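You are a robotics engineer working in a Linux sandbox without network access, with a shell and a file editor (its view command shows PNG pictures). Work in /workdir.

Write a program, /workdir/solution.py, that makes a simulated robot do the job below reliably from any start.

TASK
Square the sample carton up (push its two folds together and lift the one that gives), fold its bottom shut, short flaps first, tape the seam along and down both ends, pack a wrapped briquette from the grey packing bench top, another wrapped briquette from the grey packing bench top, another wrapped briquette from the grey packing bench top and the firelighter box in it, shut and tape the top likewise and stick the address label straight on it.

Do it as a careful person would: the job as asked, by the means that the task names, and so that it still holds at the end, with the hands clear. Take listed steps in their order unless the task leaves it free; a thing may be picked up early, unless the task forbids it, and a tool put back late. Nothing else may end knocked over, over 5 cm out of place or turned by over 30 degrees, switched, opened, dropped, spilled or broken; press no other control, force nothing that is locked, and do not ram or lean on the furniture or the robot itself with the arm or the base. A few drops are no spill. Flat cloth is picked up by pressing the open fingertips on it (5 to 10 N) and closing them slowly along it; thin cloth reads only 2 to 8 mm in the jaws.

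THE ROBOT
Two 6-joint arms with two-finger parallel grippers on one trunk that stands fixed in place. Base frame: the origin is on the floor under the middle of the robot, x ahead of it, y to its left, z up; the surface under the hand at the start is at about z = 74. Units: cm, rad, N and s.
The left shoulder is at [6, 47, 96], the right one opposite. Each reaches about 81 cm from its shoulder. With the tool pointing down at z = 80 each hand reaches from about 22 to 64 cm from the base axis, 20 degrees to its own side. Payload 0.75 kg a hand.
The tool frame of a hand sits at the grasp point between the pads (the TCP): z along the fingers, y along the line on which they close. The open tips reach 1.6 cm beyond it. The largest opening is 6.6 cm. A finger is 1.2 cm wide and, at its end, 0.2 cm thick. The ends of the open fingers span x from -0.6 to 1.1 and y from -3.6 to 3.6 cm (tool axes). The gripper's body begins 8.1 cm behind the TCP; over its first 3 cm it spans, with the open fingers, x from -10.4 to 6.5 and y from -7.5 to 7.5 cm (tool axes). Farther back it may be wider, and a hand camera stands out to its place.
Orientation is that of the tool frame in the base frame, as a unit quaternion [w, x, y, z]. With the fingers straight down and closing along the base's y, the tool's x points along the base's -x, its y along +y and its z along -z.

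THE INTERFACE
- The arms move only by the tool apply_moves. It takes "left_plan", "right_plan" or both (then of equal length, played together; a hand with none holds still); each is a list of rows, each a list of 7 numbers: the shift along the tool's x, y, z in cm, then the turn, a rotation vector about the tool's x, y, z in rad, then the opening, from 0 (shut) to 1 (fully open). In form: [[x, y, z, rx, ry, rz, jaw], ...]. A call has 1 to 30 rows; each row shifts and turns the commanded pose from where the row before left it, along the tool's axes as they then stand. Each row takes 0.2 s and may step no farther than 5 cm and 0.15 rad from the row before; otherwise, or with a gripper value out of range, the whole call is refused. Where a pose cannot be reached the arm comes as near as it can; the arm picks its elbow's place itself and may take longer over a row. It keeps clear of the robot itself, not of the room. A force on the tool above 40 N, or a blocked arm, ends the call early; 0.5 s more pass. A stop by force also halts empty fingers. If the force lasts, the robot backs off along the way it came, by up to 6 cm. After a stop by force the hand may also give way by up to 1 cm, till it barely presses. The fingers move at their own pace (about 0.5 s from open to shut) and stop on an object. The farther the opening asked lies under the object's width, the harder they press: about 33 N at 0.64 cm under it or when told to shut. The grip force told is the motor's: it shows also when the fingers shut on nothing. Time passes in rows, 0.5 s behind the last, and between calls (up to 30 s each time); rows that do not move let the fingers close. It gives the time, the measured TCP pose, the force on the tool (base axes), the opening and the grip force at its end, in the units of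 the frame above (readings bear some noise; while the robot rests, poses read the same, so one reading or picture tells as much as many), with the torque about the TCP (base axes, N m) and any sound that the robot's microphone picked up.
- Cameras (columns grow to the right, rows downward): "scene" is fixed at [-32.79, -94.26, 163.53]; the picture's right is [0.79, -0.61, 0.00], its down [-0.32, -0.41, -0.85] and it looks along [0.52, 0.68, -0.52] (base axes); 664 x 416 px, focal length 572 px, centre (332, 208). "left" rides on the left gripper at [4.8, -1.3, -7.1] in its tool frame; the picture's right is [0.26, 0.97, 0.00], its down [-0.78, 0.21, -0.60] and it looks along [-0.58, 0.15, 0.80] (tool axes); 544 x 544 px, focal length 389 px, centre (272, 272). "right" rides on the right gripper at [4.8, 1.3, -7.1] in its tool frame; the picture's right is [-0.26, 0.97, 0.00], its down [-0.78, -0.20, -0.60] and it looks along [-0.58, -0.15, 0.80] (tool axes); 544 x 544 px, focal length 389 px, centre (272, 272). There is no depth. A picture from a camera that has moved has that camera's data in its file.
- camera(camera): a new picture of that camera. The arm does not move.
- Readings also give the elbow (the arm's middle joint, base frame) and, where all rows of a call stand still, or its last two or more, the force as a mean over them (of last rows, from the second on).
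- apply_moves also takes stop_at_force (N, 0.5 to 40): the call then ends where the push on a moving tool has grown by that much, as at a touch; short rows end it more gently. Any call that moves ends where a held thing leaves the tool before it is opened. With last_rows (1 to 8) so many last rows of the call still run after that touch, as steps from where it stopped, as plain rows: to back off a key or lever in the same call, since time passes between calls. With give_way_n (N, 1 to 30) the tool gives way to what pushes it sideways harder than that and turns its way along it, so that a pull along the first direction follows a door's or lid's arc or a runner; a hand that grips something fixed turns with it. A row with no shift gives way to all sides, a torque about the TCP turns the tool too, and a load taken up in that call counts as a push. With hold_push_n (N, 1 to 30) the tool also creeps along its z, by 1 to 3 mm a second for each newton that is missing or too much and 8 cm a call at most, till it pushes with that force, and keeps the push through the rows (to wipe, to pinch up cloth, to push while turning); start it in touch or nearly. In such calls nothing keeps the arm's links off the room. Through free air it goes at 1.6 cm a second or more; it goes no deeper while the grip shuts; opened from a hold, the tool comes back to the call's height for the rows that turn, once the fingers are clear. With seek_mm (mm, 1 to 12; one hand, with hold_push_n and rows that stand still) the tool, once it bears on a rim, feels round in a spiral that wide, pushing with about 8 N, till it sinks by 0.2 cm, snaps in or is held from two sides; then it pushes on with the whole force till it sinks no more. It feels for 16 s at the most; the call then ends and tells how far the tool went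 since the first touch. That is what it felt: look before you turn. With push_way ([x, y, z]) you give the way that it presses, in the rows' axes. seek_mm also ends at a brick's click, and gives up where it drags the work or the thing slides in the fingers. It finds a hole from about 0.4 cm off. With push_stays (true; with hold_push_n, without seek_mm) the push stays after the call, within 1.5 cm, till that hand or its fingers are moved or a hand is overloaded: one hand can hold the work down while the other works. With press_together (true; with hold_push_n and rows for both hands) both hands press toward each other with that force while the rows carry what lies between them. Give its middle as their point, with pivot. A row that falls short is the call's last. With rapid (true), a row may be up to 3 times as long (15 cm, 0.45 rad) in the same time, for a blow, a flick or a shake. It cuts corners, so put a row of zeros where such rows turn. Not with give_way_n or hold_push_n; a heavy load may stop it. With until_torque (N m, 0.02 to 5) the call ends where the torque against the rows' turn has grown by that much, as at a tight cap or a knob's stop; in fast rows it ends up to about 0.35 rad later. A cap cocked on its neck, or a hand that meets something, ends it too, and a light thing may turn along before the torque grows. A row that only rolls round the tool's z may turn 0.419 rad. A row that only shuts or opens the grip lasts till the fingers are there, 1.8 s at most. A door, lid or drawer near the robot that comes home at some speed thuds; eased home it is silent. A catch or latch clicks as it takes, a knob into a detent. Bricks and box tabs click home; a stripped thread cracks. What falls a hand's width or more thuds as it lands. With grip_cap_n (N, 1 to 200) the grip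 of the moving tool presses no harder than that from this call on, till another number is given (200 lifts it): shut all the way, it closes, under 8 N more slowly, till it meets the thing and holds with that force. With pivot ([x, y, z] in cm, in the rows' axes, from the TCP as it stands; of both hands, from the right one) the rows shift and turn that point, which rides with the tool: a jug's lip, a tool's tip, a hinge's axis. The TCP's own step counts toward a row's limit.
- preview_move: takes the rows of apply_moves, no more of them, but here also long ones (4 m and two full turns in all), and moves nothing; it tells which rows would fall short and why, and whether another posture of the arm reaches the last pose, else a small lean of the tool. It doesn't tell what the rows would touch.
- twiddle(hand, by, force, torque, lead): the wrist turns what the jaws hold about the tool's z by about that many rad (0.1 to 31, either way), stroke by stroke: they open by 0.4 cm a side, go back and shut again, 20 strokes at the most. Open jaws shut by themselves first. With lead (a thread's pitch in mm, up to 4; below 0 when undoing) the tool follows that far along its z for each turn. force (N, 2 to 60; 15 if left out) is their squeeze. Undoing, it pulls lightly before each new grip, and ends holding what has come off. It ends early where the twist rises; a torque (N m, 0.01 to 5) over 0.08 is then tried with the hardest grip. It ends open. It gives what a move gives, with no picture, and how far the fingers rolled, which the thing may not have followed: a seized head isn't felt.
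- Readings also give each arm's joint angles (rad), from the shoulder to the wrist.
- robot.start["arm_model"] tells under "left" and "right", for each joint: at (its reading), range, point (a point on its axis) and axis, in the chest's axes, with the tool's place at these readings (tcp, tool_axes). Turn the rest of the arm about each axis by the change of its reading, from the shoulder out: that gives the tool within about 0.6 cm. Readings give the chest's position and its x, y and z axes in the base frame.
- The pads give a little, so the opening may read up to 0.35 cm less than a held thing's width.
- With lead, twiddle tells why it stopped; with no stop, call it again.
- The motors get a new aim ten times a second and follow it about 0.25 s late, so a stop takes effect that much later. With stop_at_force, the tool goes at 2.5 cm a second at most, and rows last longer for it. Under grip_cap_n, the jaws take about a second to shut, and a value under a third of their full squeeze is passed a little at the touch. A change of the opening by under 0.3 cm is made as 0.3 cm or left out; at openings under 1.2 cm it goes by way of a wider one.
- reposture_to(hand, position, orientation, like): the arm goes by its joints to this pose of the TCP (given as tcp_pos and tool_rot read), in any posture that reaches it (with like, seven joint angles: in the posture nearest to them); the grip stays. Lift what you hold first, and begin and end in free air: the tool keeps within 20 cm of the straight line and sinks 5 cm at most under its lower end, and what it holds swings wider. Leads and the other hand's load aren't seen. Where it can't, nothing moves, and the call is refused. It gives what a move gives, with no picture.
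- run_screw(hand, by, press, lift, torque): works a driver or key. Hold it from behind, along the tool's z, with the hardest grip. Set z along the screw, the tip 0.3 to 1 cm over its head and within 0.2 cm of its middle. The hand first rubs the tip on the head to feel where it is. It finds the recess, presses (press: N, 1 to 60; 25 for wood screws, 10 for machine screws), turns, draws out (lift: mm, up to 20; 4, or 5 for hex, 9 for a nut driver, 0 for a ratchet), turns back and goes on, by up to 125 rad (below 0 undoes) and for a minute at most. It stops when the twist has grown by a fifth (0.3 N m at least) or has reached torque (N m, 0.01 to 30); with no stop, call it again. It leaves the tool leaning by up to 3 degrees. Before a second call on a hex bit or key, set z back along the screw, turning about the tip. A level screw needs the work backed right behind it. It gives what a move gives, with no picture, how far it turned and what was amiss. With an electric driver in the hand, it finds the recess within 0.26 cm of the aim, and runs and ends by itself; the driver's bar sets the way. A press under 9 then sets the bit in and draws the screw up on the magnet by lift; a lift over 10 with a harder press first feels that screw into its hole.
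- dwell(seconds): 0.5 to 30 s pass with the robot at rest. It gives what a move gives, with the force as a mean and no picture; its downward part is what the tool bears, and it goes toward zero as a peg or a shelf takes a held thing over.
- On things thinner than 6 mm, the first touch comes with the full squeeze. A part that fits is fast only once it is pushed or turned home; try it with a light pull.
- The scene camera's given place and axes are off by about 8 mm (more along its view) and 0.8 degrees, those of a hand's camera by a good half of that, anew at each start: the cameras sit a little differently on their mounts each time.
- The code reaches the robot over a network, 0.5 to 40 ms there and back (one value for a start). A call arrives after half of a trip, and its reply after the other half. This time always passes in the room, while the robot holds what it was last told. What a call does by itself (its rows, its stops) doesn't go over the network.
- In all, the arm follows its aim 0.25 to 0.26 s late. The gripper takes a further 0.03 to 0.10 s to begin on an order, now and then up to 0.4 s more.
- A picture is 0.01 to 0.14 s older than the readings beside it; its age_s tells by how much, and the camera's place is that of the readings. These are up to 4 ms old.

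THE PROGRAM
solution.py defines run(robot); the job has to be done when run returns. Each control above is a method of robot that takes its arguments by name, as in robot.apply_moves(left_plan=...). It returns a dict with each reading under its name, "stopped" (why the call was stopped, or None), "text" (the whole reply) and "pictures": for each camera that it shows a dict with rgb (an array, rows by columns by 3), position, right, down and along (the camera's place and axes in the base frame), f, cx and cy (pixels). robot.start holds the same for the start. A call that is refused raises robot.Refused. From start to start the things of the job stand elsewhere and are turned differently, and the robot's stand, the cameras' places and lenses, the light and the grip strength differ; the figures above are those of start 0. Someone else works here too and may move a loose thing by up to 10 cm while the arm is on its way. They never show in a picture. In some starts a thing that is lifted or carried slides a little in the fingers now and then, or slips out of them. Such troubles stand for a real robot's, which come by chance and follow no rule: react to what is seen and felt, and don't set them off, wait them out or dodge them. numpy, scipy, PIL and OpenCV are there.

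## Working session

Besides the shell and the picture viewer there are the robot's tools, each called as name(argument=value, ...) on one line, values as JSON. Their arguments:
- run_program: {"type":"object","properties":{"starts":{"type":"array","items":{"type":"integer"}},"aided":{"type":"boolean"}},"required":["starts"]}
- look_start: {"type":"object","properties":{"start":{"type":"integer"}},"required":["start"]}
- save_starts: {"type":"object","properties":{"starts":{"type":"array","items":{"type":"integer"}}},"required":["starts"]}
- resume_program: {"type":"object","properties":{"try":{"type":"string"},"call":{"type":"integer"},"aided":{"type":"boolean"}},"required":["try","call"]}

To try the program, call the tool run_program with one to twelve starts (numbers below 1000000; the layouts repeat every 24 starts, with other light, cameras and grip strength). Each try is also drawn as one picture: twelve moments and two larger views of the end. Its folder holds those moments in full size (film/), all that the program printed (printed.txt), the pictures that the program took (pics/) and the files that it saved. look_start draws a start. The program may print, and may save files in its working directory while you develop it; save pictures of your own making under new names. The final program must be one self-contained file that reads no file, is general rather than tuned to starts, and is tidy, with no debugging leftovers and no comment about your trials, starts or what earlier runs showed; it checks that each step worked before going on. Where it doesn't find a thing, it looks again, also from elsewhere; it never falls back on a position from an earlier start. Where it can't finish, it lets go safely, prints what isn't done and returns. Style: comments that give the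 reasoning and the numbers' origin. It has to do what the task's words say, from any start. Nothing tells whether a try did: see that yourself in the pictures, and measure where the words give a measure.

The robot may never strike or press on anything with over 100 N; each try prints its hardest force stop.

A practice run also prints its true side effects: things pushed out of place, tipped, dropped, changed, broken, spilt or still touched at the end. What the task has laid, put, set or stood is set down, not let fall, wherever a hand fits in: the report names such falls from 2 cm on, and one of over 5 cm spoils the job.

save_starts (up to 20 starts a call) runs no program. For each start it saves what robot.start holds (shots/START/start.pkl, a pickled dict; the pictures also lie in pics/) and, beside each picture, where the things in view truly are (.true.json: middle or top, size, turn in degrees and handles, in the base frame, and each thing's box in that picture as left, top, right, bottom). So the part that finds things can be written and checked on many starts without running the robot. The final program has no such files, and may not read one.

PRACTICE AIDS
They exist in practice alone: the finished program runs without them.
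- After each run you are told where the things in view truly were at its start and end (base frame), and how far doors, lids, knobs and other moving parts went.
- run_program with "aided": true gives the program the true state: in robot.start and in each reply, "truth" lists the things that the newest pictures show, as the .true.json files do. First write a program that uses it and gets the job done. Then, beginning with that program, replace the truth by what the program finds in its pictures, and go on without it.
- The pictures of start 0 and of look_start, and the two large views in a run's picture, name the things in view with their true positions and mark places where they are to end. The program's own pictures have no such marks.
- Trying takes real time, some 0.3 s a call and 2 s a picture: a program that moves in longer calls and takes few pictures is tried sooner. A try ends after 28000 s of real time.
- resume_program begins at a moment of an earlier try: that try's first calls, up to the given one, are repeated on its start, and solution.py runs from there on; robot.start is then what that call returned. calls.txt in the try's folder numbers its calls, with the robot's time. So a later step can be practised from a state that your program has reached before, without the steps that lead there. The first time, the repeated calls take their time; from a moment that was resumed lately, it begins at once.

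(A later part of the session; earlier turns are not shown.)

```bash
cd /workdir && ls && ls src2 exp && wc src2/*.py exp/w.py && cat src2/a_geom.py src2/b_arm.py
```

```text
build.py
calfit.py
calfit2.py
d2.py
dev.py
dry.py
exp
go
mk.py
mont.py
pics
py
runs
servo.py
shots
show.py
solution.py
src
src2
start0
tmp
exp:
a1.py
a2.py
c.py
cal.py
f1.py
f2.py
f3.py
f4.py
g1.py
grip.py
gun.py
r1.py
s3.py
s4.py
s5.py
sq.py
sq2.py
t1.py
t2.py
t3.py
t4.py
t5.py
t6.py
t7.py
u1.py
u2.py
v1.py
v2.py
v3.py
v4.py
v5.py
v6.py
v7.py
v8.py
w.py

src2:
a_geom.py
b_arm.py
c_bot.py
d_things.py
z_dev.py
  127   438  3508 src2/a_geom.py
  175  1496  9582 src2/b_arm.py
  236  1460 12156 src2/c_bot.py
   56   337  2378 src2/d_things.py
   65   275  3932 src2/z_dev.py
  243   850 17149 exp/w.py
  902  4856 48705 total
import copy
import itertools
import math
import re

import cv2
import numpy as np
from scipy.interpolate import interp1d
from scipy.ndimage import map_coordinates
from scipy.optimize import least_squares
from scipy.spatial.transform import Rotation

# ----------------------------------------------------------------------------------------------
# Geometry. Lengths are in cm; angles are in rad unless a function says degrees.
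# ----------------------------------------------------------------------------------------------

X, Y, Z = np.eye(3)
HANDS = ("left", "right")
OTHER = {"left": "right", "right": "left"}
BENCH = 74.0  # height of the bench top, from the task


class Trouble(Exception):
    """A step cannot be done, or its check failed."""


def vec(*values):
    return np.array(values, float)


def norm(v):
    return np.linalg.norm(v, axis=-1)


def unit(v):
    v = np.asarray(v, float)
    return v / np.linalg.norm(v, axis=-1, keepdims=True)


def cos(degrees):
    return np.cos(np.radians(degrees))


def sin(degrees):
    return np.sin(np.radians(degrees))


def heading(degrees):
    return vec(cos(degrees), sin(degrees), 0)


def bearing(v):
    """Direction of v on the bench, in degrees."""
    return math.degrees(math.atan2(v[1], v[0]))


def rot(v):
    return cv2.Rodrigues(np.asarray(v, float))[0]


def about(axis, degrees):
    return rot(axis * math.radians(degrees))


def rotvec(R):
    return Rotation.from_matrix(R).as_rotvec()


def axes(z, x=None, y=None):
    """The rotation with this z axis whose x (or y) axis is nearest to the one given."""
    z = unit(z)
    y = np.cross(z, x) if y is None else np.asarray(y, float)
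    y = unit(y - z * (y @ z))
    return np.column_stack([np.cross(y, z), y, z])


class Pose:
    """A frame: origin p and axes R. pose @ thing takes a pose or points to the outer frame."""

    def __init__(self, p=(0, 0, 0), R=np.eye(3)):
        self.p, self.R = np.array(p, float), np.array(R, float)
        self.x, self.y, self.z = self.R.T

    def __matmul__(self, thing):
        if isinstance(thing, Pose):
            return Pose(self.p + self.R @ thing.p, self.R @ thing.R)
        return self.p + np.asarray(thing, float) @ self.R.T

    def __add__(self, shift):
        return Pose(self.p + shift, self.R)

    def __sub__(self, shift):
        return Pose(self.p - shift, self.R)

    def inv(self):
        return Pose(-self.p @ self.R, self.R.T)

    def back(self, distance):
        return self + -distance * self.z

    def turned(self, R, centre):
        return Pose(centre + R @ (self.p - centre), R @ self.R)


def flat(p, degrees, z=BENCH):
    """An upright frame at height z whose x axis has the given bearing."""
    return Pose((p[0], p[1], z), about(Z, degrees))


def placed(R, local, point):
    """The pose with axes R whose own point `local` lies at `point`."""
    return Pose(point - R @ local, R)


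def block(frame, low, high):
    """A box, as (pose of its middle, half sizes), from two opposite corners in a frame."""
    low, high = np.array(low, float), np.array(high, float)
    return Pose(frame @ ((low + high) / 2), frame.R), np.abs(high - low) / 2


def box_distance(points, boxes):
    """Signed distance from each point to the nearest of the boxes."""
    nearest = np.full(points.shape[:-1], 99.0)
    for frame, half in boxes:
        d = np.abs((points - frame.p) @ frame.R) - half
        nearest = np.minimum(nearest, norm(np.maximum(d, 0)) + np.minimum(d.max(-1), 0))
    return nearest


# ----------------------------------------------------------------------------------------------
# One arm: kinematics, joint errors and a hull of spheres
# ----------------------------------------------------------------------------------------------

# Link lengths, the elbow's offset angle and the joint ranges are those of
# robot.start["arm_model"]. Its third joint is fixed, which leaves six.
UPPER_ARM, FOREARM, HAND, ELBOW_OFFSET = 30.585, 30.0, 19.97, 0.1959
JOINT_LOW = vec(-3.054, -1.815, 0.035, -3.054, -1.832, -3.054)
JOINT_HIGH = vec(3.054, 1.2217, 3.106, 3.054, 2.199, 3.054)
OPEN = 6.6  # widest opening of the jaws

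# The servos stop short by a dead band and sag under the arm's weight. Both were fitted to the
# difference between commanded and read joint angles in free air, and are added to each command.
DEAD_BAND = np.radians([0.12, 0.53, 0.42, 0.18, 0.18, 0.15])
SAG_PER_NM = np.radians([0, 0.15, 0.13, 0.5, 0.3, 0])
# Under a push they give way like springs (fitted to the torque readings). A hand presses with a
# chosen force, and stays in place, when its command lies that much beyond what it touches.
GIVE_PER_NM = np.radians([0.8, 0.2, 0.25, 0.9, 0.45, 5.0])

# Spheres (x, y, z, radius) round the gripper in the tool frame, measured in pictures that one
# hand took of the other. A finger's y counts outward from its pad.
FINGER = vec((.25, .1, 1.15, .5), (.2, .5, -.3, .9), (.9, 1.2, -2.3, 1), (-.8, 1.2, -2.3, 1),
             (1.8, 1.55, -4.5, 1.2), (-1.7, 1.55, -4.5, 1.2))
BODY = vec(*[(0, y, -8.4, 1.8) for y in (-6.2, -3.7, -1.2, 1.2, 3.7, 6.2)],  # rail
           *[(x, y, z, 1.9) for x, z in ((-10, -11), (-7.6, -11.9)) for y in (-.8, .8)],  # mount
           (-5, 0, -12, 1.6), (-1.2, 0, -11.3, 3), (0, 0, -15.5, 3.8), (0, 0, -20, 3.6))  # motors
TOOL_IN_WRIST = np.column_stack([-Z, Y, X])


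def spin(axis, angles):
    """Rotations about a coordinate axis (0, 1 or 2), one for each angle."""
    i, j = (axis + 1) % 3, (axis + 2) % 3
    R = np.zeros((len(angles), 3, 3))
    R[:, axis, axis] = 1
    R[:, i, i] = R[:, j, j] = np.cos(angles)
    R[:, j, i] = np.sin(angles)
    R[:, i, j] = -R[:, j, i]
    return R


class Arm:
    """Joint angles are always the motors' readings; poses are true ones, as far as calibrated."""

    def __init__(self, hand):
        self.hand = hand
        self.side = 1.0 if hand == "left" else -1.0
        self.sign = vec(-self.side, 1, 1, -self.side, 1, -self.side)  # the left arm is mirrored
        self.shoulder = vec(6, 47 * self.side, 96)
        self.offset = np.zeros(6)  # true joint angles less the readings
        self.shift = np.zeros(3)  # true place of the shoulder less the given one
        self.camera = None  # pose in the tool frame
        self.q = None  # where the arm was last sent
        self.gap = OPEN  # the opening last asked for
        self.load = np.zeros((0, 4))  # spheres round what the hand holds, in the tool frame
        self.push = np.zeros(6)  # the force (N) and torque (N cm) it was last told to exert
        self.sent = None  # the pose the robot has as its command
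        self.trend = np.zeros(6)  # each joint's last direction, for the dead band

    def chain(self, Q, true=True):
        """TCP, tool axes, joint centres (shoulder, elbow, wrist) and joint axes for rows of Q."""
        a = (np.atleast_2d(Q) + self.offset * true) * self.sign
        shoulder = np.tile(self.shoulder + self.shift * true, (len(a), 1))
        waist = spin(2, a[:, 0])
        elbow = shoulder + UPPER_ARM * (waist @ spin(1, a[:, 1] + ELBOW_OFFSET))[:, :, 2]
        fore = waist @ spin(1, a[:, 1] + a[:, 2] - np.pi / 2) @ spin(0, a[:, 3])
        wrist = elbow + FOREARM * fore[:, :, 0]
        R = fore @ spin(1, a[:, 4]) @ spin(0, a[:, 5]) @ TOOL_IN_WRIST
        joint_axes = np.stack([waist[:, :, 2], waist[:, :, 1], waist[:, :, 1], fore[:, :, 0],
                               fore[:, :, 1], R[:, :, 2]], 1) * self.sign[:, None]
        return wrist + HAND * R[:, :, 2], R, (shoulder, elbow, wrist), joint_axes

    def tool(self, q=None, true=True):
        p, R = self.chain(self.q if q is None else q, true)[:2]
        return Pose(p[0], R[0])

    def sag(self, q, push=np.zeros(6)):
        """How far each joint gives under a push and the links' weights (kg, of a ViperX 300)."""
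        p, R, centres, joint_axes = self.chain(q, False)
        (s, e, w), z = [c[0] for c in centres], R[0, :, 2]
        joints, torque = np.array([s, s, e, w, w, w]), np.zeros(6)
        links = ((.79, s + .68 * (e - s)), (.32, e + .35 * (w - e)), (.41, e + .84 * (w - e)),
                 (.115, w + 4.7 * z), (.6, w + 11 * z))
        for n, (mass, centre) in enumerate(links, 2):
            torque[:n] += mass * .0981 * np.cross(centre - joints[:n], joint_axes[0, :n])[:, 2]
        pushing = ((np.cross(p - joints, push[:3]) + push[3:]) * joint_axes[0]).sum(1) / 100
        return SAG_PER_NM * torque - GIVE_PER_NM * pushing

    def solve(self, P, R, roll=None, flip=1):
        """Joint angles along the tool places P and axes R, without a jump of the wrist.

        The forearm's roll goes on from `roll`, else `flip` picks one of the two wrist postures.
        Where the wrist is nearly straight the roll follows only in part: an exact answer
        would spin it round for the sake of a degree.
        """
        z = R[:, :, 2]
        for _ in range(2):
            w = P - HAND * z - self.shoulder - self.shift
            d = np.clip(norm(w), 1, UPPER_ARM + FOREARM - 1e-6)
            slope = np.arctan2(np.hypot(w[:, 0], w[:, 1]), w[:, 2])
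            upper = slope - np.arccos((UPPER_ARM**2 + d * d - FOREARM**2) / (2 * UPPER_ARM * d))
            lower = slope + np.arccos((FOREARM**2 + d * d - UPPER_ARM**2) / (2 * FOREARM * d))
            waist = np.arctan2(w[:, 1], w[:, 0])
            fore = spin(2, waist) @ spin(1, lower - np.pi / 2)
            M = fore.transpose(0, 2, 1) @ R @ TOOL_IN_WRIST.T
            exact = np.arctan2(flip * M[:, 1, 0], -flip * M[:, 2, 0])
            now = exact[0] if roll is None else (roll + self.offset[3]) * self.sign[3]
            rolls = np.zeros(len(P))
            for i, bent in enumerate(1 - M[:, 0, 0] ** 2):
                now += ((exact[i] - now + np.pi / 2) % np.pi - np.pi / 2) * min(1, bent / .12**2)
                rolls[i] = now
            pitch = np.arctan2(M[:, 1, 0] * np.sin(rolls) - M[:, 2, 0] * np.cos(rolls), M[:, 0, 0])
            wrist = spin(0, rolls) @ spin(1, pitch)
            z = (fore @ wrist)[:, :, 0]
        rest = wrist.transpose(0, 2, 1) @ M
        twist = np.unwrap(np.arctan2(rest[:, 2, 1] - rest[:, 1, 2], rest[:, 1, 1] + rest[:, 2, 2]))
        upper -= ELBOW_OFFSET
        angles = np.column_stack([waist, upper, lower - upper, rolls, pitch, twist])
        return angles * self.sign - self.offset

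    def spheres(self, Q, gap):
        """Centres (rows of Q, spheres, 3) and radii: the fingers, the body, the arm, the load."""
        p, R, (shoulder, elbow, wrist), _ = self.chain(Q)
        lens = vec((5.2, -1.4 * self.side, -8, 1.3))
        parts = np.vstack([FINGER, FINGER * vec(1, -1, 1, 1), BODY, lens, self.load])
        local = np.tile(parts[:, :3], (len(p), 1, 1))
        local[:, :FINGERS, 1] += np.reshape(gap, (-1, 1)) / 2 * np.sign(parts[:FINGERS, 1])
        centres = p[:, None] + local @ R.transpose(0, 2, 1)
        links = [elbow + t * (wrist - elbow) for t in (0, .2, .4, .55, .7, .85)]
        links += [shoulder + t * (elbow - shoulder) for t in (.6, .8)]
        n = len(parts) - len(self.load)
        return (np.concatenate([centres[:, :n], np.stack(links, 1), centres[:, n:]], 1),
                np.r_[parts[:n, 3], np.full(len(links), 3.4), parts[n:, 3]])


FINGERS = 2 * len(FINGER)  # so many of an arm's spheres are the fingers'


def joint_room(Q):
    """Least angle left to a joint's end. The elbow's is 0.3 rad short of the stretched arm."""
    low = JOINT_LOW.copy()
    low[2] = ELBOW_OFFSET + 0.3
    return np.minimum(Q - low, JOINT_HIGH - Q).min()


def wrist_room(Q):
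    """A nearly straight wrist counts as little room (cm), a forearm that has to spin as none."""
    spinning = np.abs(np.diff(Q[:, 3])).max(initial=0)
    return min(0.6 + 5 * np.abs(Q[:, 4]).min(), 6 * (0.75 - spinning))


class Aim:
    """A point of a hand's way: its pose, its opening (None: as before) and the force it exerts."""

    def __init__(self, pose, gap=None, force=(0, 0, 0), at=(0, 0, 0)):
        self.pose, self.gap = pose, gap
        self.push = np.r_[force, np.cross(pose.R @ at, force)]


def interpolate(ways, step, turn):
    """Cut lists of aims, one for each hand and played together, into rows: P, R, gaps, pushes."""
    count = max(len(way) for way in ways.values())
    ways = {hand: way + way[-1:] * (count - len(way)) for hand, way in ways.items()}
    rows = {hand: [(a.pose.p, a.pose.R, a.gap, a.push)] for hand, (a, *_) in ways.items()}
    for k in range(1, count):
        legs = {hand: (b.pose.p - a.pose.p, rotvec(a.pose.R.T @ b.pose.R), b.push - a.push)
                for hand, way in ways.items() for a, b in [way[k - 1:k + 1]]}
        n = max(1, *(math.ceil(max(norm(d) / step, norm(v) / turn, norm(f[:3]) / 3))
                     for d, v, f in legs.values()))
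        for hand, (d, v, f) in legs.items():
            a, b = ways[hand][k - 1:k + 1]
            rows[hand] += [(a.pose.p + d * t, a.pose.R @ rot(v * t), b.gap, a.push + f * t)
                           for t in np.arange(1, n + 1) / n]
    return {hand: [np.array(column) for column in zip(*rows[hand])] for hand in ways}
```

```bash
cd /workdir && cat src2/c_bot.py src2/d_things.py src2/z_dev.py
```

```text
# ----------------------------------------------------------------------------------------------
# Both arms: checked moves among the known things
# ----------------------------------------------------------------------------------------------

# The robot's own plate (front edge and top triangulated from hand pictures), the arms' feet on
# it, and the camera pole.
ROBOT_BODY = [block(Pose(), (-30, -62, 70), (17.7, 62, 83.6)),
              block(Pose(), (-2, 39, 83), (14, 55, 93)), block(Pose(), (-2, -55, 83), (14, -39, 93)),
              block(Pose(), (1, 42, 93), (11, 52, 101)), block(Pose(), (1, -52, 93), (11, -42, 101)),
              block(Pose(), (-30, -8, 83), (-6, 8, 170))]


class Mover:
    def __init__(self, robot):
        self.robot, self.reply = robot, robot.start
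        self.arms = {hand: Arm(hand) for hand in HANDS}
        self.world = {"bench": [block(Pose(), (0, -150, 0), (150, 150, BENCH))], "robot": ROBOT_BODY}
        self.heard = ""  # the sounds of the last move
        self.random = np.random.default_rng(0)

    # -- readings

    def joints(self, hand):
        return np.delete(np.array(self.reply[hand + "_joint angles"], float), 2)

    def where(self, hand):
        return self.arms[hand].tool(self.joints(hand))

    def aim(self, hand):
        return self.arms[hand].tool()

    def opening(self, hand):
        return self.reply[hand + "_finger_gap"]

    # -- commands

    def settle(self, hand, q=None, push=np.zeros(6)):
        """Send the arm to q (or where it is) by an absolute command, so that its aim is known."""
        arm = self.arms[hand]
        q = self.joints(hand) if q is None else q
        command = q - arm.sag(q, push)
        pose = arm.tool(command, true=False)
        x, y, z, w = Rotation.from_matrix(pose.R).as_quat()
        self.reply = self.robot.reposture_to(hand=hand, position=pose.p.tolist(),
                                             orientation=[w, x, y, z],
                                             like=np.insert(command, 2, 0).tolist())
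        arm.q, arm.push, arm.sent, arm.trend = q, push, pose, np.zeros(6)

    def play(self, paths, rest=0):
        """Run {hand: (joint rows, gaps, pushes)} and then `rest` still rows."""
        first, count = 0, max(len(path[0]) for path in paths.values()) + rest
        self.heard = ""
        while first < count:
            plans = {}
            for hand, (Q, gaps, pushes) in paths.items():
                arm, rows = self.arms[hand], []
                for i in np.minimum(np.arange(first, min(first + 30, count)), len(Q) - 1):
                    arm.trend = np.clip(arm.trend + (Q[i] - arm.q) / .003, -1, 1)
                    arm.q, arm.gap, arm.push = Q[i], float(gaps[i]), pushes[i]
                    command = arm.q - arm.sag(arm.q, arm.push) + DEAD_BAND * arm.trend
                    pose = arm.tool(command, true=False)
                    row, arm.sent = arm.sent.inv() @ pose, pose
                    rows.append([*row.p.tolist(), *rotvec(row.R).tolist(), arm.gap / OPEN])
                plans[hand + "_plan"] = rows
            self.reply = self.robot.apply_moves(**plans)
            self.heard += str(self.reply.get("heard", ""))
            if self.reply["stopped"]:
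                for hand in paths:  # after a stop the robot's aim is where the arm stands
                    arm = self.arms[hand]
                    arm.q, arm.push = self.joints(hand), np.zeros(6)
                    arm.sent = arm.tool(arm.q - arm.sag(arm.q), true=False)
                raise Trouble(self.reply["stopped"])
            # The robot gives up on a row that rolls a nearly straight wrist. Going there by the
            # joints gets past it.
            short = [re.search(r"\d+", str(note)) for key, note in self.reply.items()
                     if "out of reach" in key]
            first += int(short[0].group()) + 1 if short else 30
            for hand, (Q, _, pushes) in paths.items() if short else ():
                i = min(first, len(Q)) - 1
                self.settle(hand, Q[i], pushes[i])

    def aims(self, hand, way):
        """A way may be a pose, an aim or a list of them; a gap holds till the next is given."""
        gap, full = self.arms[hand].gap, []
        for point in way if isinstance(way, list) else [way]:
            point = copy.copy(point) if isinstance(point, Aim) else Aim(point)
            gap = point.gap = gap if point.gap is None else point.gap
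            full.append(point)
        return full

    def go(self, step=2.0, turn=0.1, rest=0, **ways):
        """Move in straight lines through the given aims, `step` cm and `turn` rad a row."""
        for hand, way in ways.items():
            ways[hand] = self.aims(hand, self.aim(hand)) + self.aims(hand, way)
            ways[hand][0].push = self.arms[hand].push
        paths, cuts = {}, 1
        for hand, (P, R, gaps, pushes) in interpolate(ways, step, turn).items():
            Q = self.arms[hand].solve(P, R, self.arms[hand].q[3])
            if joint_room(Q[1:]) < -0.2 or np.any((Q[1:] > JOINT_HIGH) | (Q[1:] < JOINT_LOW)):
                raise Trouble(f"the {hand} arm cannot reach along its way")
            paths[hand] = Q, gaps, pushes
            cuts = np.maximum(cuts, np.ceil(np.abs(np.diff(Q, axis=0)).max(1) / .2))
        times = np.r_[0, np.cumsum(cuts)]  # no joint is to turn by more than 0.2 rad in a row
        self.play({hand: [interp1d(times, column, axis=0)(np.arange(1, times[-1] + 1))
                          for column in path] for hand, path in paths.items()}, rest)

    def grip(self, hand, gap):
        arm = self.arms[hand]
        self.play({hand: ([arm.q], [gap], [arm.push])}, rest=3)
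        return self.opening(hand)

    # -- planning

    def hull(self, hand, Q=None, gaps=None):
        arm = self.arms[hand]
        gaps = self.opening(hand) if gaps is None or len(arm.load) else gaps
        return arm.spheres(arm.q if Q is None else Q, gaps)

    def clearance(self, hull, other=None, touch=(), poke=(), ignore=()):
        """For each row, the room round an arm.

        Fingers and load may meet the things in `touch`, the fingertips alone those in `poke`.
        """
        centres, radii = hull
        room, n = np.full(len(centres), 99.0), np.arange(len(radii))
        for name, boxes in self.world.items():
            if name not in ignore:
                part = ((n >= FINGERS) & (n < FINGERS + len(BODY) + 9) if name in touch else
                        (n != 0) & (n != len(FINGER)) if name in poke else n)
                room = np.minimum(room, (box_distance(centres[:, part], boxes) - radii[part]).min(1))
        if other is not None:
            apart = norm(centres[:, :, None] - other[0][:, None]) - radii[:, None] - other[1]
            room = np.minimum(room, apart.min((1, 2)) - 1)  # the robot keeps about 1 cm itself
        return room

    def rate(self, ways, beat=-99.0, **kinds):
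        """Least room (cm) along ways that are played together, and the postures to begin in.

        A joint's room counts as 1 cm for each 0.05 rad. Of equally good postures the one nearer
        to the present one wins. Ways that cannot `beat` a given room are not looked at in full.
        """
        rows = interpolate({hand: self.aims(hand, way) for hand, way in ways.items()}, 2.5, .2)
        room, paths = 99.0, {}
        for hand, (P, R, *_) in rows.items():
            arm = self.arms[hand]
            both = [arm.solve(P, R, flip=flip) for flip in (1, -1)]
            paths[hand] = max(both, key=lambda Q: min(joint_room(Q), .2) - .003 * norm(Q[0] - arm.q))
            room = min(room, 20 * joint_room(paths[hand]), wrist_room(paths[hand]))
        other = None
        for hand, Q in paths.items():
            if room > beat:
                hull = self.hull(hand, Q, rows[hand][2])
                room, other = min(room, self.clearance(hull, other, **kinds).min()), hull
        return room, {hand: Q[0] for hand, Q in paths.items()}

    def choose(self, what, options, make, enough=1.5, need=0.2, **kinds):
        """The first option whose ways, make(*option), have enough room, or else the roomiest."""
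        best = (-99.0,)
        for option in options:
            ways = make(*option)
            room, starts = self.rate(ways, beat=best[0], **kinds)
            if room > best[0]:
                best = room, option, ways, starts
            if room >= enough:
                break
        if best[0] < need:
            raise Trouble(f"there is no room to {what}")
        return best[1:]

    def route(self, hand, goal, gap, margin):
        """Postures from here to the goal, joined by clear straight lines in joint space."""
        start, other = self.arms[hand].q, self.hull(OTHER[hand])
        ends = np.array([start, goal])
        tight = self.clearance(self.hull(hand, ends, gap), other) - .15

        def clear(a, b):
            Q = np.linspace(a, b, int(norm((b - a) * vec(55, 55, 45, 18, 25, 14)) / 2) + 2)
            # The robot is given poses, so it cannot be told to roll a straight wrist.
            if np.abs(Q[:, 4]).min() < .15 and abs(b[3] - a[3]) > abs(b[4] - a[4]) + .05:
                return False
            # Near its ends a route need only be as clear as they are.
            need = np.minimum(margin, (tight + 4 * norm(Q[:, None] - ends)).min(1))
            return bool((self.clearance(self.hull(hand, Q, gap), other) >= need).all())

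        if clear(start, goal):
            return [start, goal]
        trees = [[start]], [[goal]]  # each entry is a route from that tree's root
        for n in range(500):
            # Detours begin small and lean upward (shoulder back), where the free air is.
            spread = min(1, .15 + n / 100)
            via = start + self.random.uniform() * (goal - start)
            via += spread * self.random.normal((0, -.4, -.2, 0, 0, 0), (.4, .35, .4, .8, .7, .8))
            via = np.clip(via, JOINT_LOW + vec(1.2, .5, .5, .1, .1, .1), JOINT_HIGH - .1)
            joined = []
            for tree in trees:
                for branch in sorted(tree, key=lambda b: norm(b[-1] - via) + .2 * len(b))[:2]:
                    if clear(branch[-1], via):
                        tree.append(branch + [via])
                        joined.append(branch)
                        break
            if len(joined) == 2:
                points, k = joined[0] + [via] + joined[1][::-1], 1
                while k < len(points) - 1:
                    if clear(points[k - 1], points[k + 1]):
                        del points[k]
                    else:
                        k += 1
                return points
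        raise Trouble(f"the {hand} arm finds no clear way")

    def travel(self, hand, goal, gap=None, margin=2.5, pace=1.0):
        """Go through free air to a posture, easing in and out so that the arm does not swing."""
        arm = self.arms[hand]
        gap = arm.gap if gap is None else gap
        points, rows = self.route(hand, goal, max(gap, self.opening(hand)), margin), []
            P, R = arm.chain(np.linspace(a, b, 21))[:2]
            turn = Rotation.from_matrix(R[:-1].transpose(0, 2, 1) @ R[1:]).magnitude().max()
            n = max(20 * norm(np.diff(P, axis=0)).max() / 4, 20 * turn / .125,
                    np.abs(b - a).max() / .15)  # within a row's 5 cm and 0.15 rad
            steps = np.r_[.4, np.ones(math.ceil(max(n / pace - .8, 0))), .4]
            rows += [a + (b - a) * t for t in np.cumsum(steps) / steps.sum()]
        self.play({hand: (rows, [gap] * len(rows), np.zeros((len(rows), 6)))})
        if np.abs(self.joints(hand) - goal).max() > .05:
            self.settle(hand, goal)

    def begin(self, ways, starts, **how):
        """Bring the hands to the first poses of their ways."""
        def room(hand):
            mine, other = self.hull(hand, starts[hand]), self.hull(OTHER[hand])
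            return self.clearance(mine, other, ignore=self.world)[0]

        for hand in sorted(ways, key=room, reverse=True):
            self.travel(hand, starts[hand], self.aims(hand, ways[hand])[0].gap, **how)


# ----------------------------------------------------------------------------------------------
# The things of the job. Their sizes were measured in calibrated hand pictures.
# ----------------------------------------------------------------------------------------------

LENGTH, WIDTH, BOARD = 22.0, 15.0, 0.3  # the carton's inside, and its card
LONG_HINGE, SHORT_HINGE = 5.1, 4.7  # from the middle of the walls to the flaps' creases
FLAP = 7.55
BOTTOM, TOP = -1, 1


class Carton:
    """x runs along the seams, z toward the top, from the middle. Walls 0 and 2 are the long ones.

    As the flat carton lies, wall 0 is on the bench and x points to the left fold.
    """

    def __init__(self, pose, skew):
        self.pose, self.skew = pose, skew  # skew: degrees between the walls at the two folds
        self.flaps = {end: np.zeros(4) for end in (BOTTOM, TOP)}  # degrees inward

    def wall(self, i):
        """The frame in the middle of a wall's inner face (y inward), and its half sizes."""
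        a, b = LENGTH / 2 * X, WIDTH / 2 * heading(180 - self.skew)
        middle, along = ((-b, a), (a, b), (b, -a), (-a, -b))[i]
        frame = self.pose @ Pose(middle, axes(Z, x=along))
        return frame, norm(along), SHORT_HINGE if i % 2 else LONG_HINGE

    def flap(self, end, i, degrees=None):
        """The frame on a flap's crease: z out along the flap, y to its inner side."""
        frame, _, hinge = self.wall(i)
        a = self.flaps[end][i] if degrees is None else degrees
        return frame @ Pose(end * hinge * Z, axes((0, sin(a), end * cos(a)), x=end * X))

    def panels(self):
        boxes = []
        for i in range(4):
            frame, half, hinge = self.wall(i)
            boxes.append(block(frame, (-half, -BOARD, -hinge), (half, 0, hinge)))
            boxes += [block(self.flap(end, i), (BOARD - half, -BOARD, 0), (half - BOARD, 0, FLAP))
                      for end in (BOTTOM, TOP)]
        return boxes


def gun_boxes(gun):
    return [block(gun, (-6, -1.2, -2), (8, 1.2, 2)), block(gun, (7.8, -3, -2.9), (18.6, 7.8, 2.9)),
            block(gun, (17, -4.9, -2.9), (24.3, 2, 2.6))]


def feeder_boxes(feeder):
    return [block(feeder, (-5.9, -6, 0), (5.9, 6, 7.5)), block(feeder, (-8.4, -3.8, 7.2), (0, 3.8, 7.6))]


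def leaflet_boxes(foot):
    return [block(foot @ Pose(R=about(Y, 28)), (0, -21, 0), (3, 21, 30.5))]


# ---- development hooks (never part of the final file)
import pickle, time, copy
np.set_printoptions(precision=2, suppress=True, linewidth=170)
def plain(o):
    if isinstance(o,Pose): return ('Pose',o.p,o.R)
    if type(o).__name__ in globals() and hasattr(o,'__dict__') and type(o).__module__==Pose.__module__: return ('Obj',type(o).__name__,plain(o.__dict__))
    if isinstance(o,dict): return {k:plain(v) for k,v in o.items()}
    if isinstance(o,(list,tuple)): return type(o)(plain(v) for v in o)
    return copy.deepcopy(o)
def unplain(o):
    if isinstance(o,tuple) and len(o)==3 and isinstance(o[0],str):
        if o[0]=='Pose': return Pose(o[1],o[2])
        if o[0]=='Obj':
            x=object.__new__(globals()[o[1]]);x.__dict__.update(unplain(o[2]));return x
    if isinstance(o,dict): return {k:unplain(v) for k,v in o.items()}
    if isinstance(o,(list,tuple)): return type(o)(unplain(v) for v in o)
    return o
class Spy:
    def __init__(s,robot):
        s._r=robot;s.start=robot.start;s.Refused=robot.Refused;s.n=0;s.log=[];s.pics=[];s.states={};s.job=None;s.truth={};s.verbose=True
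        s.take(robot.start)
    def take(s,r):
        s.fresh={}
        for t in r.get('truth') or []: s.fresh.setdefault(t['name'].replace('sample carton ',''),t)
        s.truth.update(s.fresh)
    def __getattr__(s,name):
        def call(**kw):
            r=getattr(s._r,name)(**kw);s.n+=1;j=s.job
            s.states[s.n]=plain({k:v for k,v in j.__dict__.items() if k not in('robot','reply','views','shots')})
            if name=='camera':
                pic=dict(r['pictures'][kw['camera']]);s.take(r)
                pic.update(cam=kw['camera'],n=s.n,truth=r.get('truth'),read={k:v for k,v in j.reply.items() if k not in('pictures','truth','text','arm_model')});s.pics.append(pic)
            else:
                s.log.append((s.n,name,{k:v for k,v in r.items() if k not in('pictures','truth','text')}))
                extra={k:v for k,v in r.items() if not k.startswith(('left_','right_','chest')) and k not in('t','text','truth','pictures','stopped') and 'allow' not in k and 'stop' not in k}
                for h in HANDS:
                    if h+'_plan' in kw and (s.verbose or r['stopped'] or extra):
                        a=j.arms[h];m=a.tool(np.delete(r[h+'_joint angles'],2));c=a.tool()
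                        print(f'#{s.n} {h[0]}',c.p.round(1),'d',(m.p-c.p).round(1),'r%.1f'%np.degrees(norm(rotvec(m.R.T@c.R))),'F',np.round(r[h+'_ft_force']),'g',r[h+'_finger_gap'],(r['stopped'] or '')[:90],extra or '')
                if name=='reposture_to' and s.n>2: print(f'#{s.n} reposture',kw['hand'],np.array(j.reply[kw['hand']+'_joint angles'])-kw['like'])
            return r
        return call
def angles(j,*cams):
    s=j.robot;T={}
    for c in cams: s.camera(camera=c);T.update(s.fresh)
    if not cams: T=s.fresh
    s.last=T
    d={''.join(w[0] for w in k.split()[:2]):t['now'] for k,t in T.items() if 'now' in t}
    w=d.pop('bw',None);w=None if w is None else round(180-w,1);w=d.pop('lw',w);w=d.pop('rw',w)
    print('   #%d wall'%s.n,w,' '.join(f'{k}={v:.0f}' for k,v in sorted(d.items(),key=lambda kv:kv[0][::-1])),*[(t.get('centre',t.get('top')),t.get('yaw'),t.get('tilt')) for k,t in T.items() if k in('sample carton',)])
STATE=None
def run(robot):
    spy=Spy(robot);j=spy.job=globals().get('Job',Mover)(spy)
    try:
        if STATE:
            spy.n=STATE[0];j.__dict__.update(unplain(STATE[1]))
            for a in j.arms.values(): a.__dict__.setdefault('push',np.zeros(6))
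            if 'left_tcp_pos' not in j.reply: j.reply=spy.dwell(seconds=.5)
        main(j)
    finally: pickle.dump(dict(log=spy.log,pics=spy.pics,states=spy.states),open('log.pkl','wb'))
def usecal(j,st=18):
    C={18:(([.12,.1,-.3,.07,.72,2.3],[.14,.03,-.18]),([.39,.06,.18,-1.08,-.07,1.4],[.13,-.1,-.18]))}[st]
    for h,c in zip(HANDS,C): j.arms[h].offset=np.radians(c[0]);j.arms[h].shift=vec(*c[1])
```

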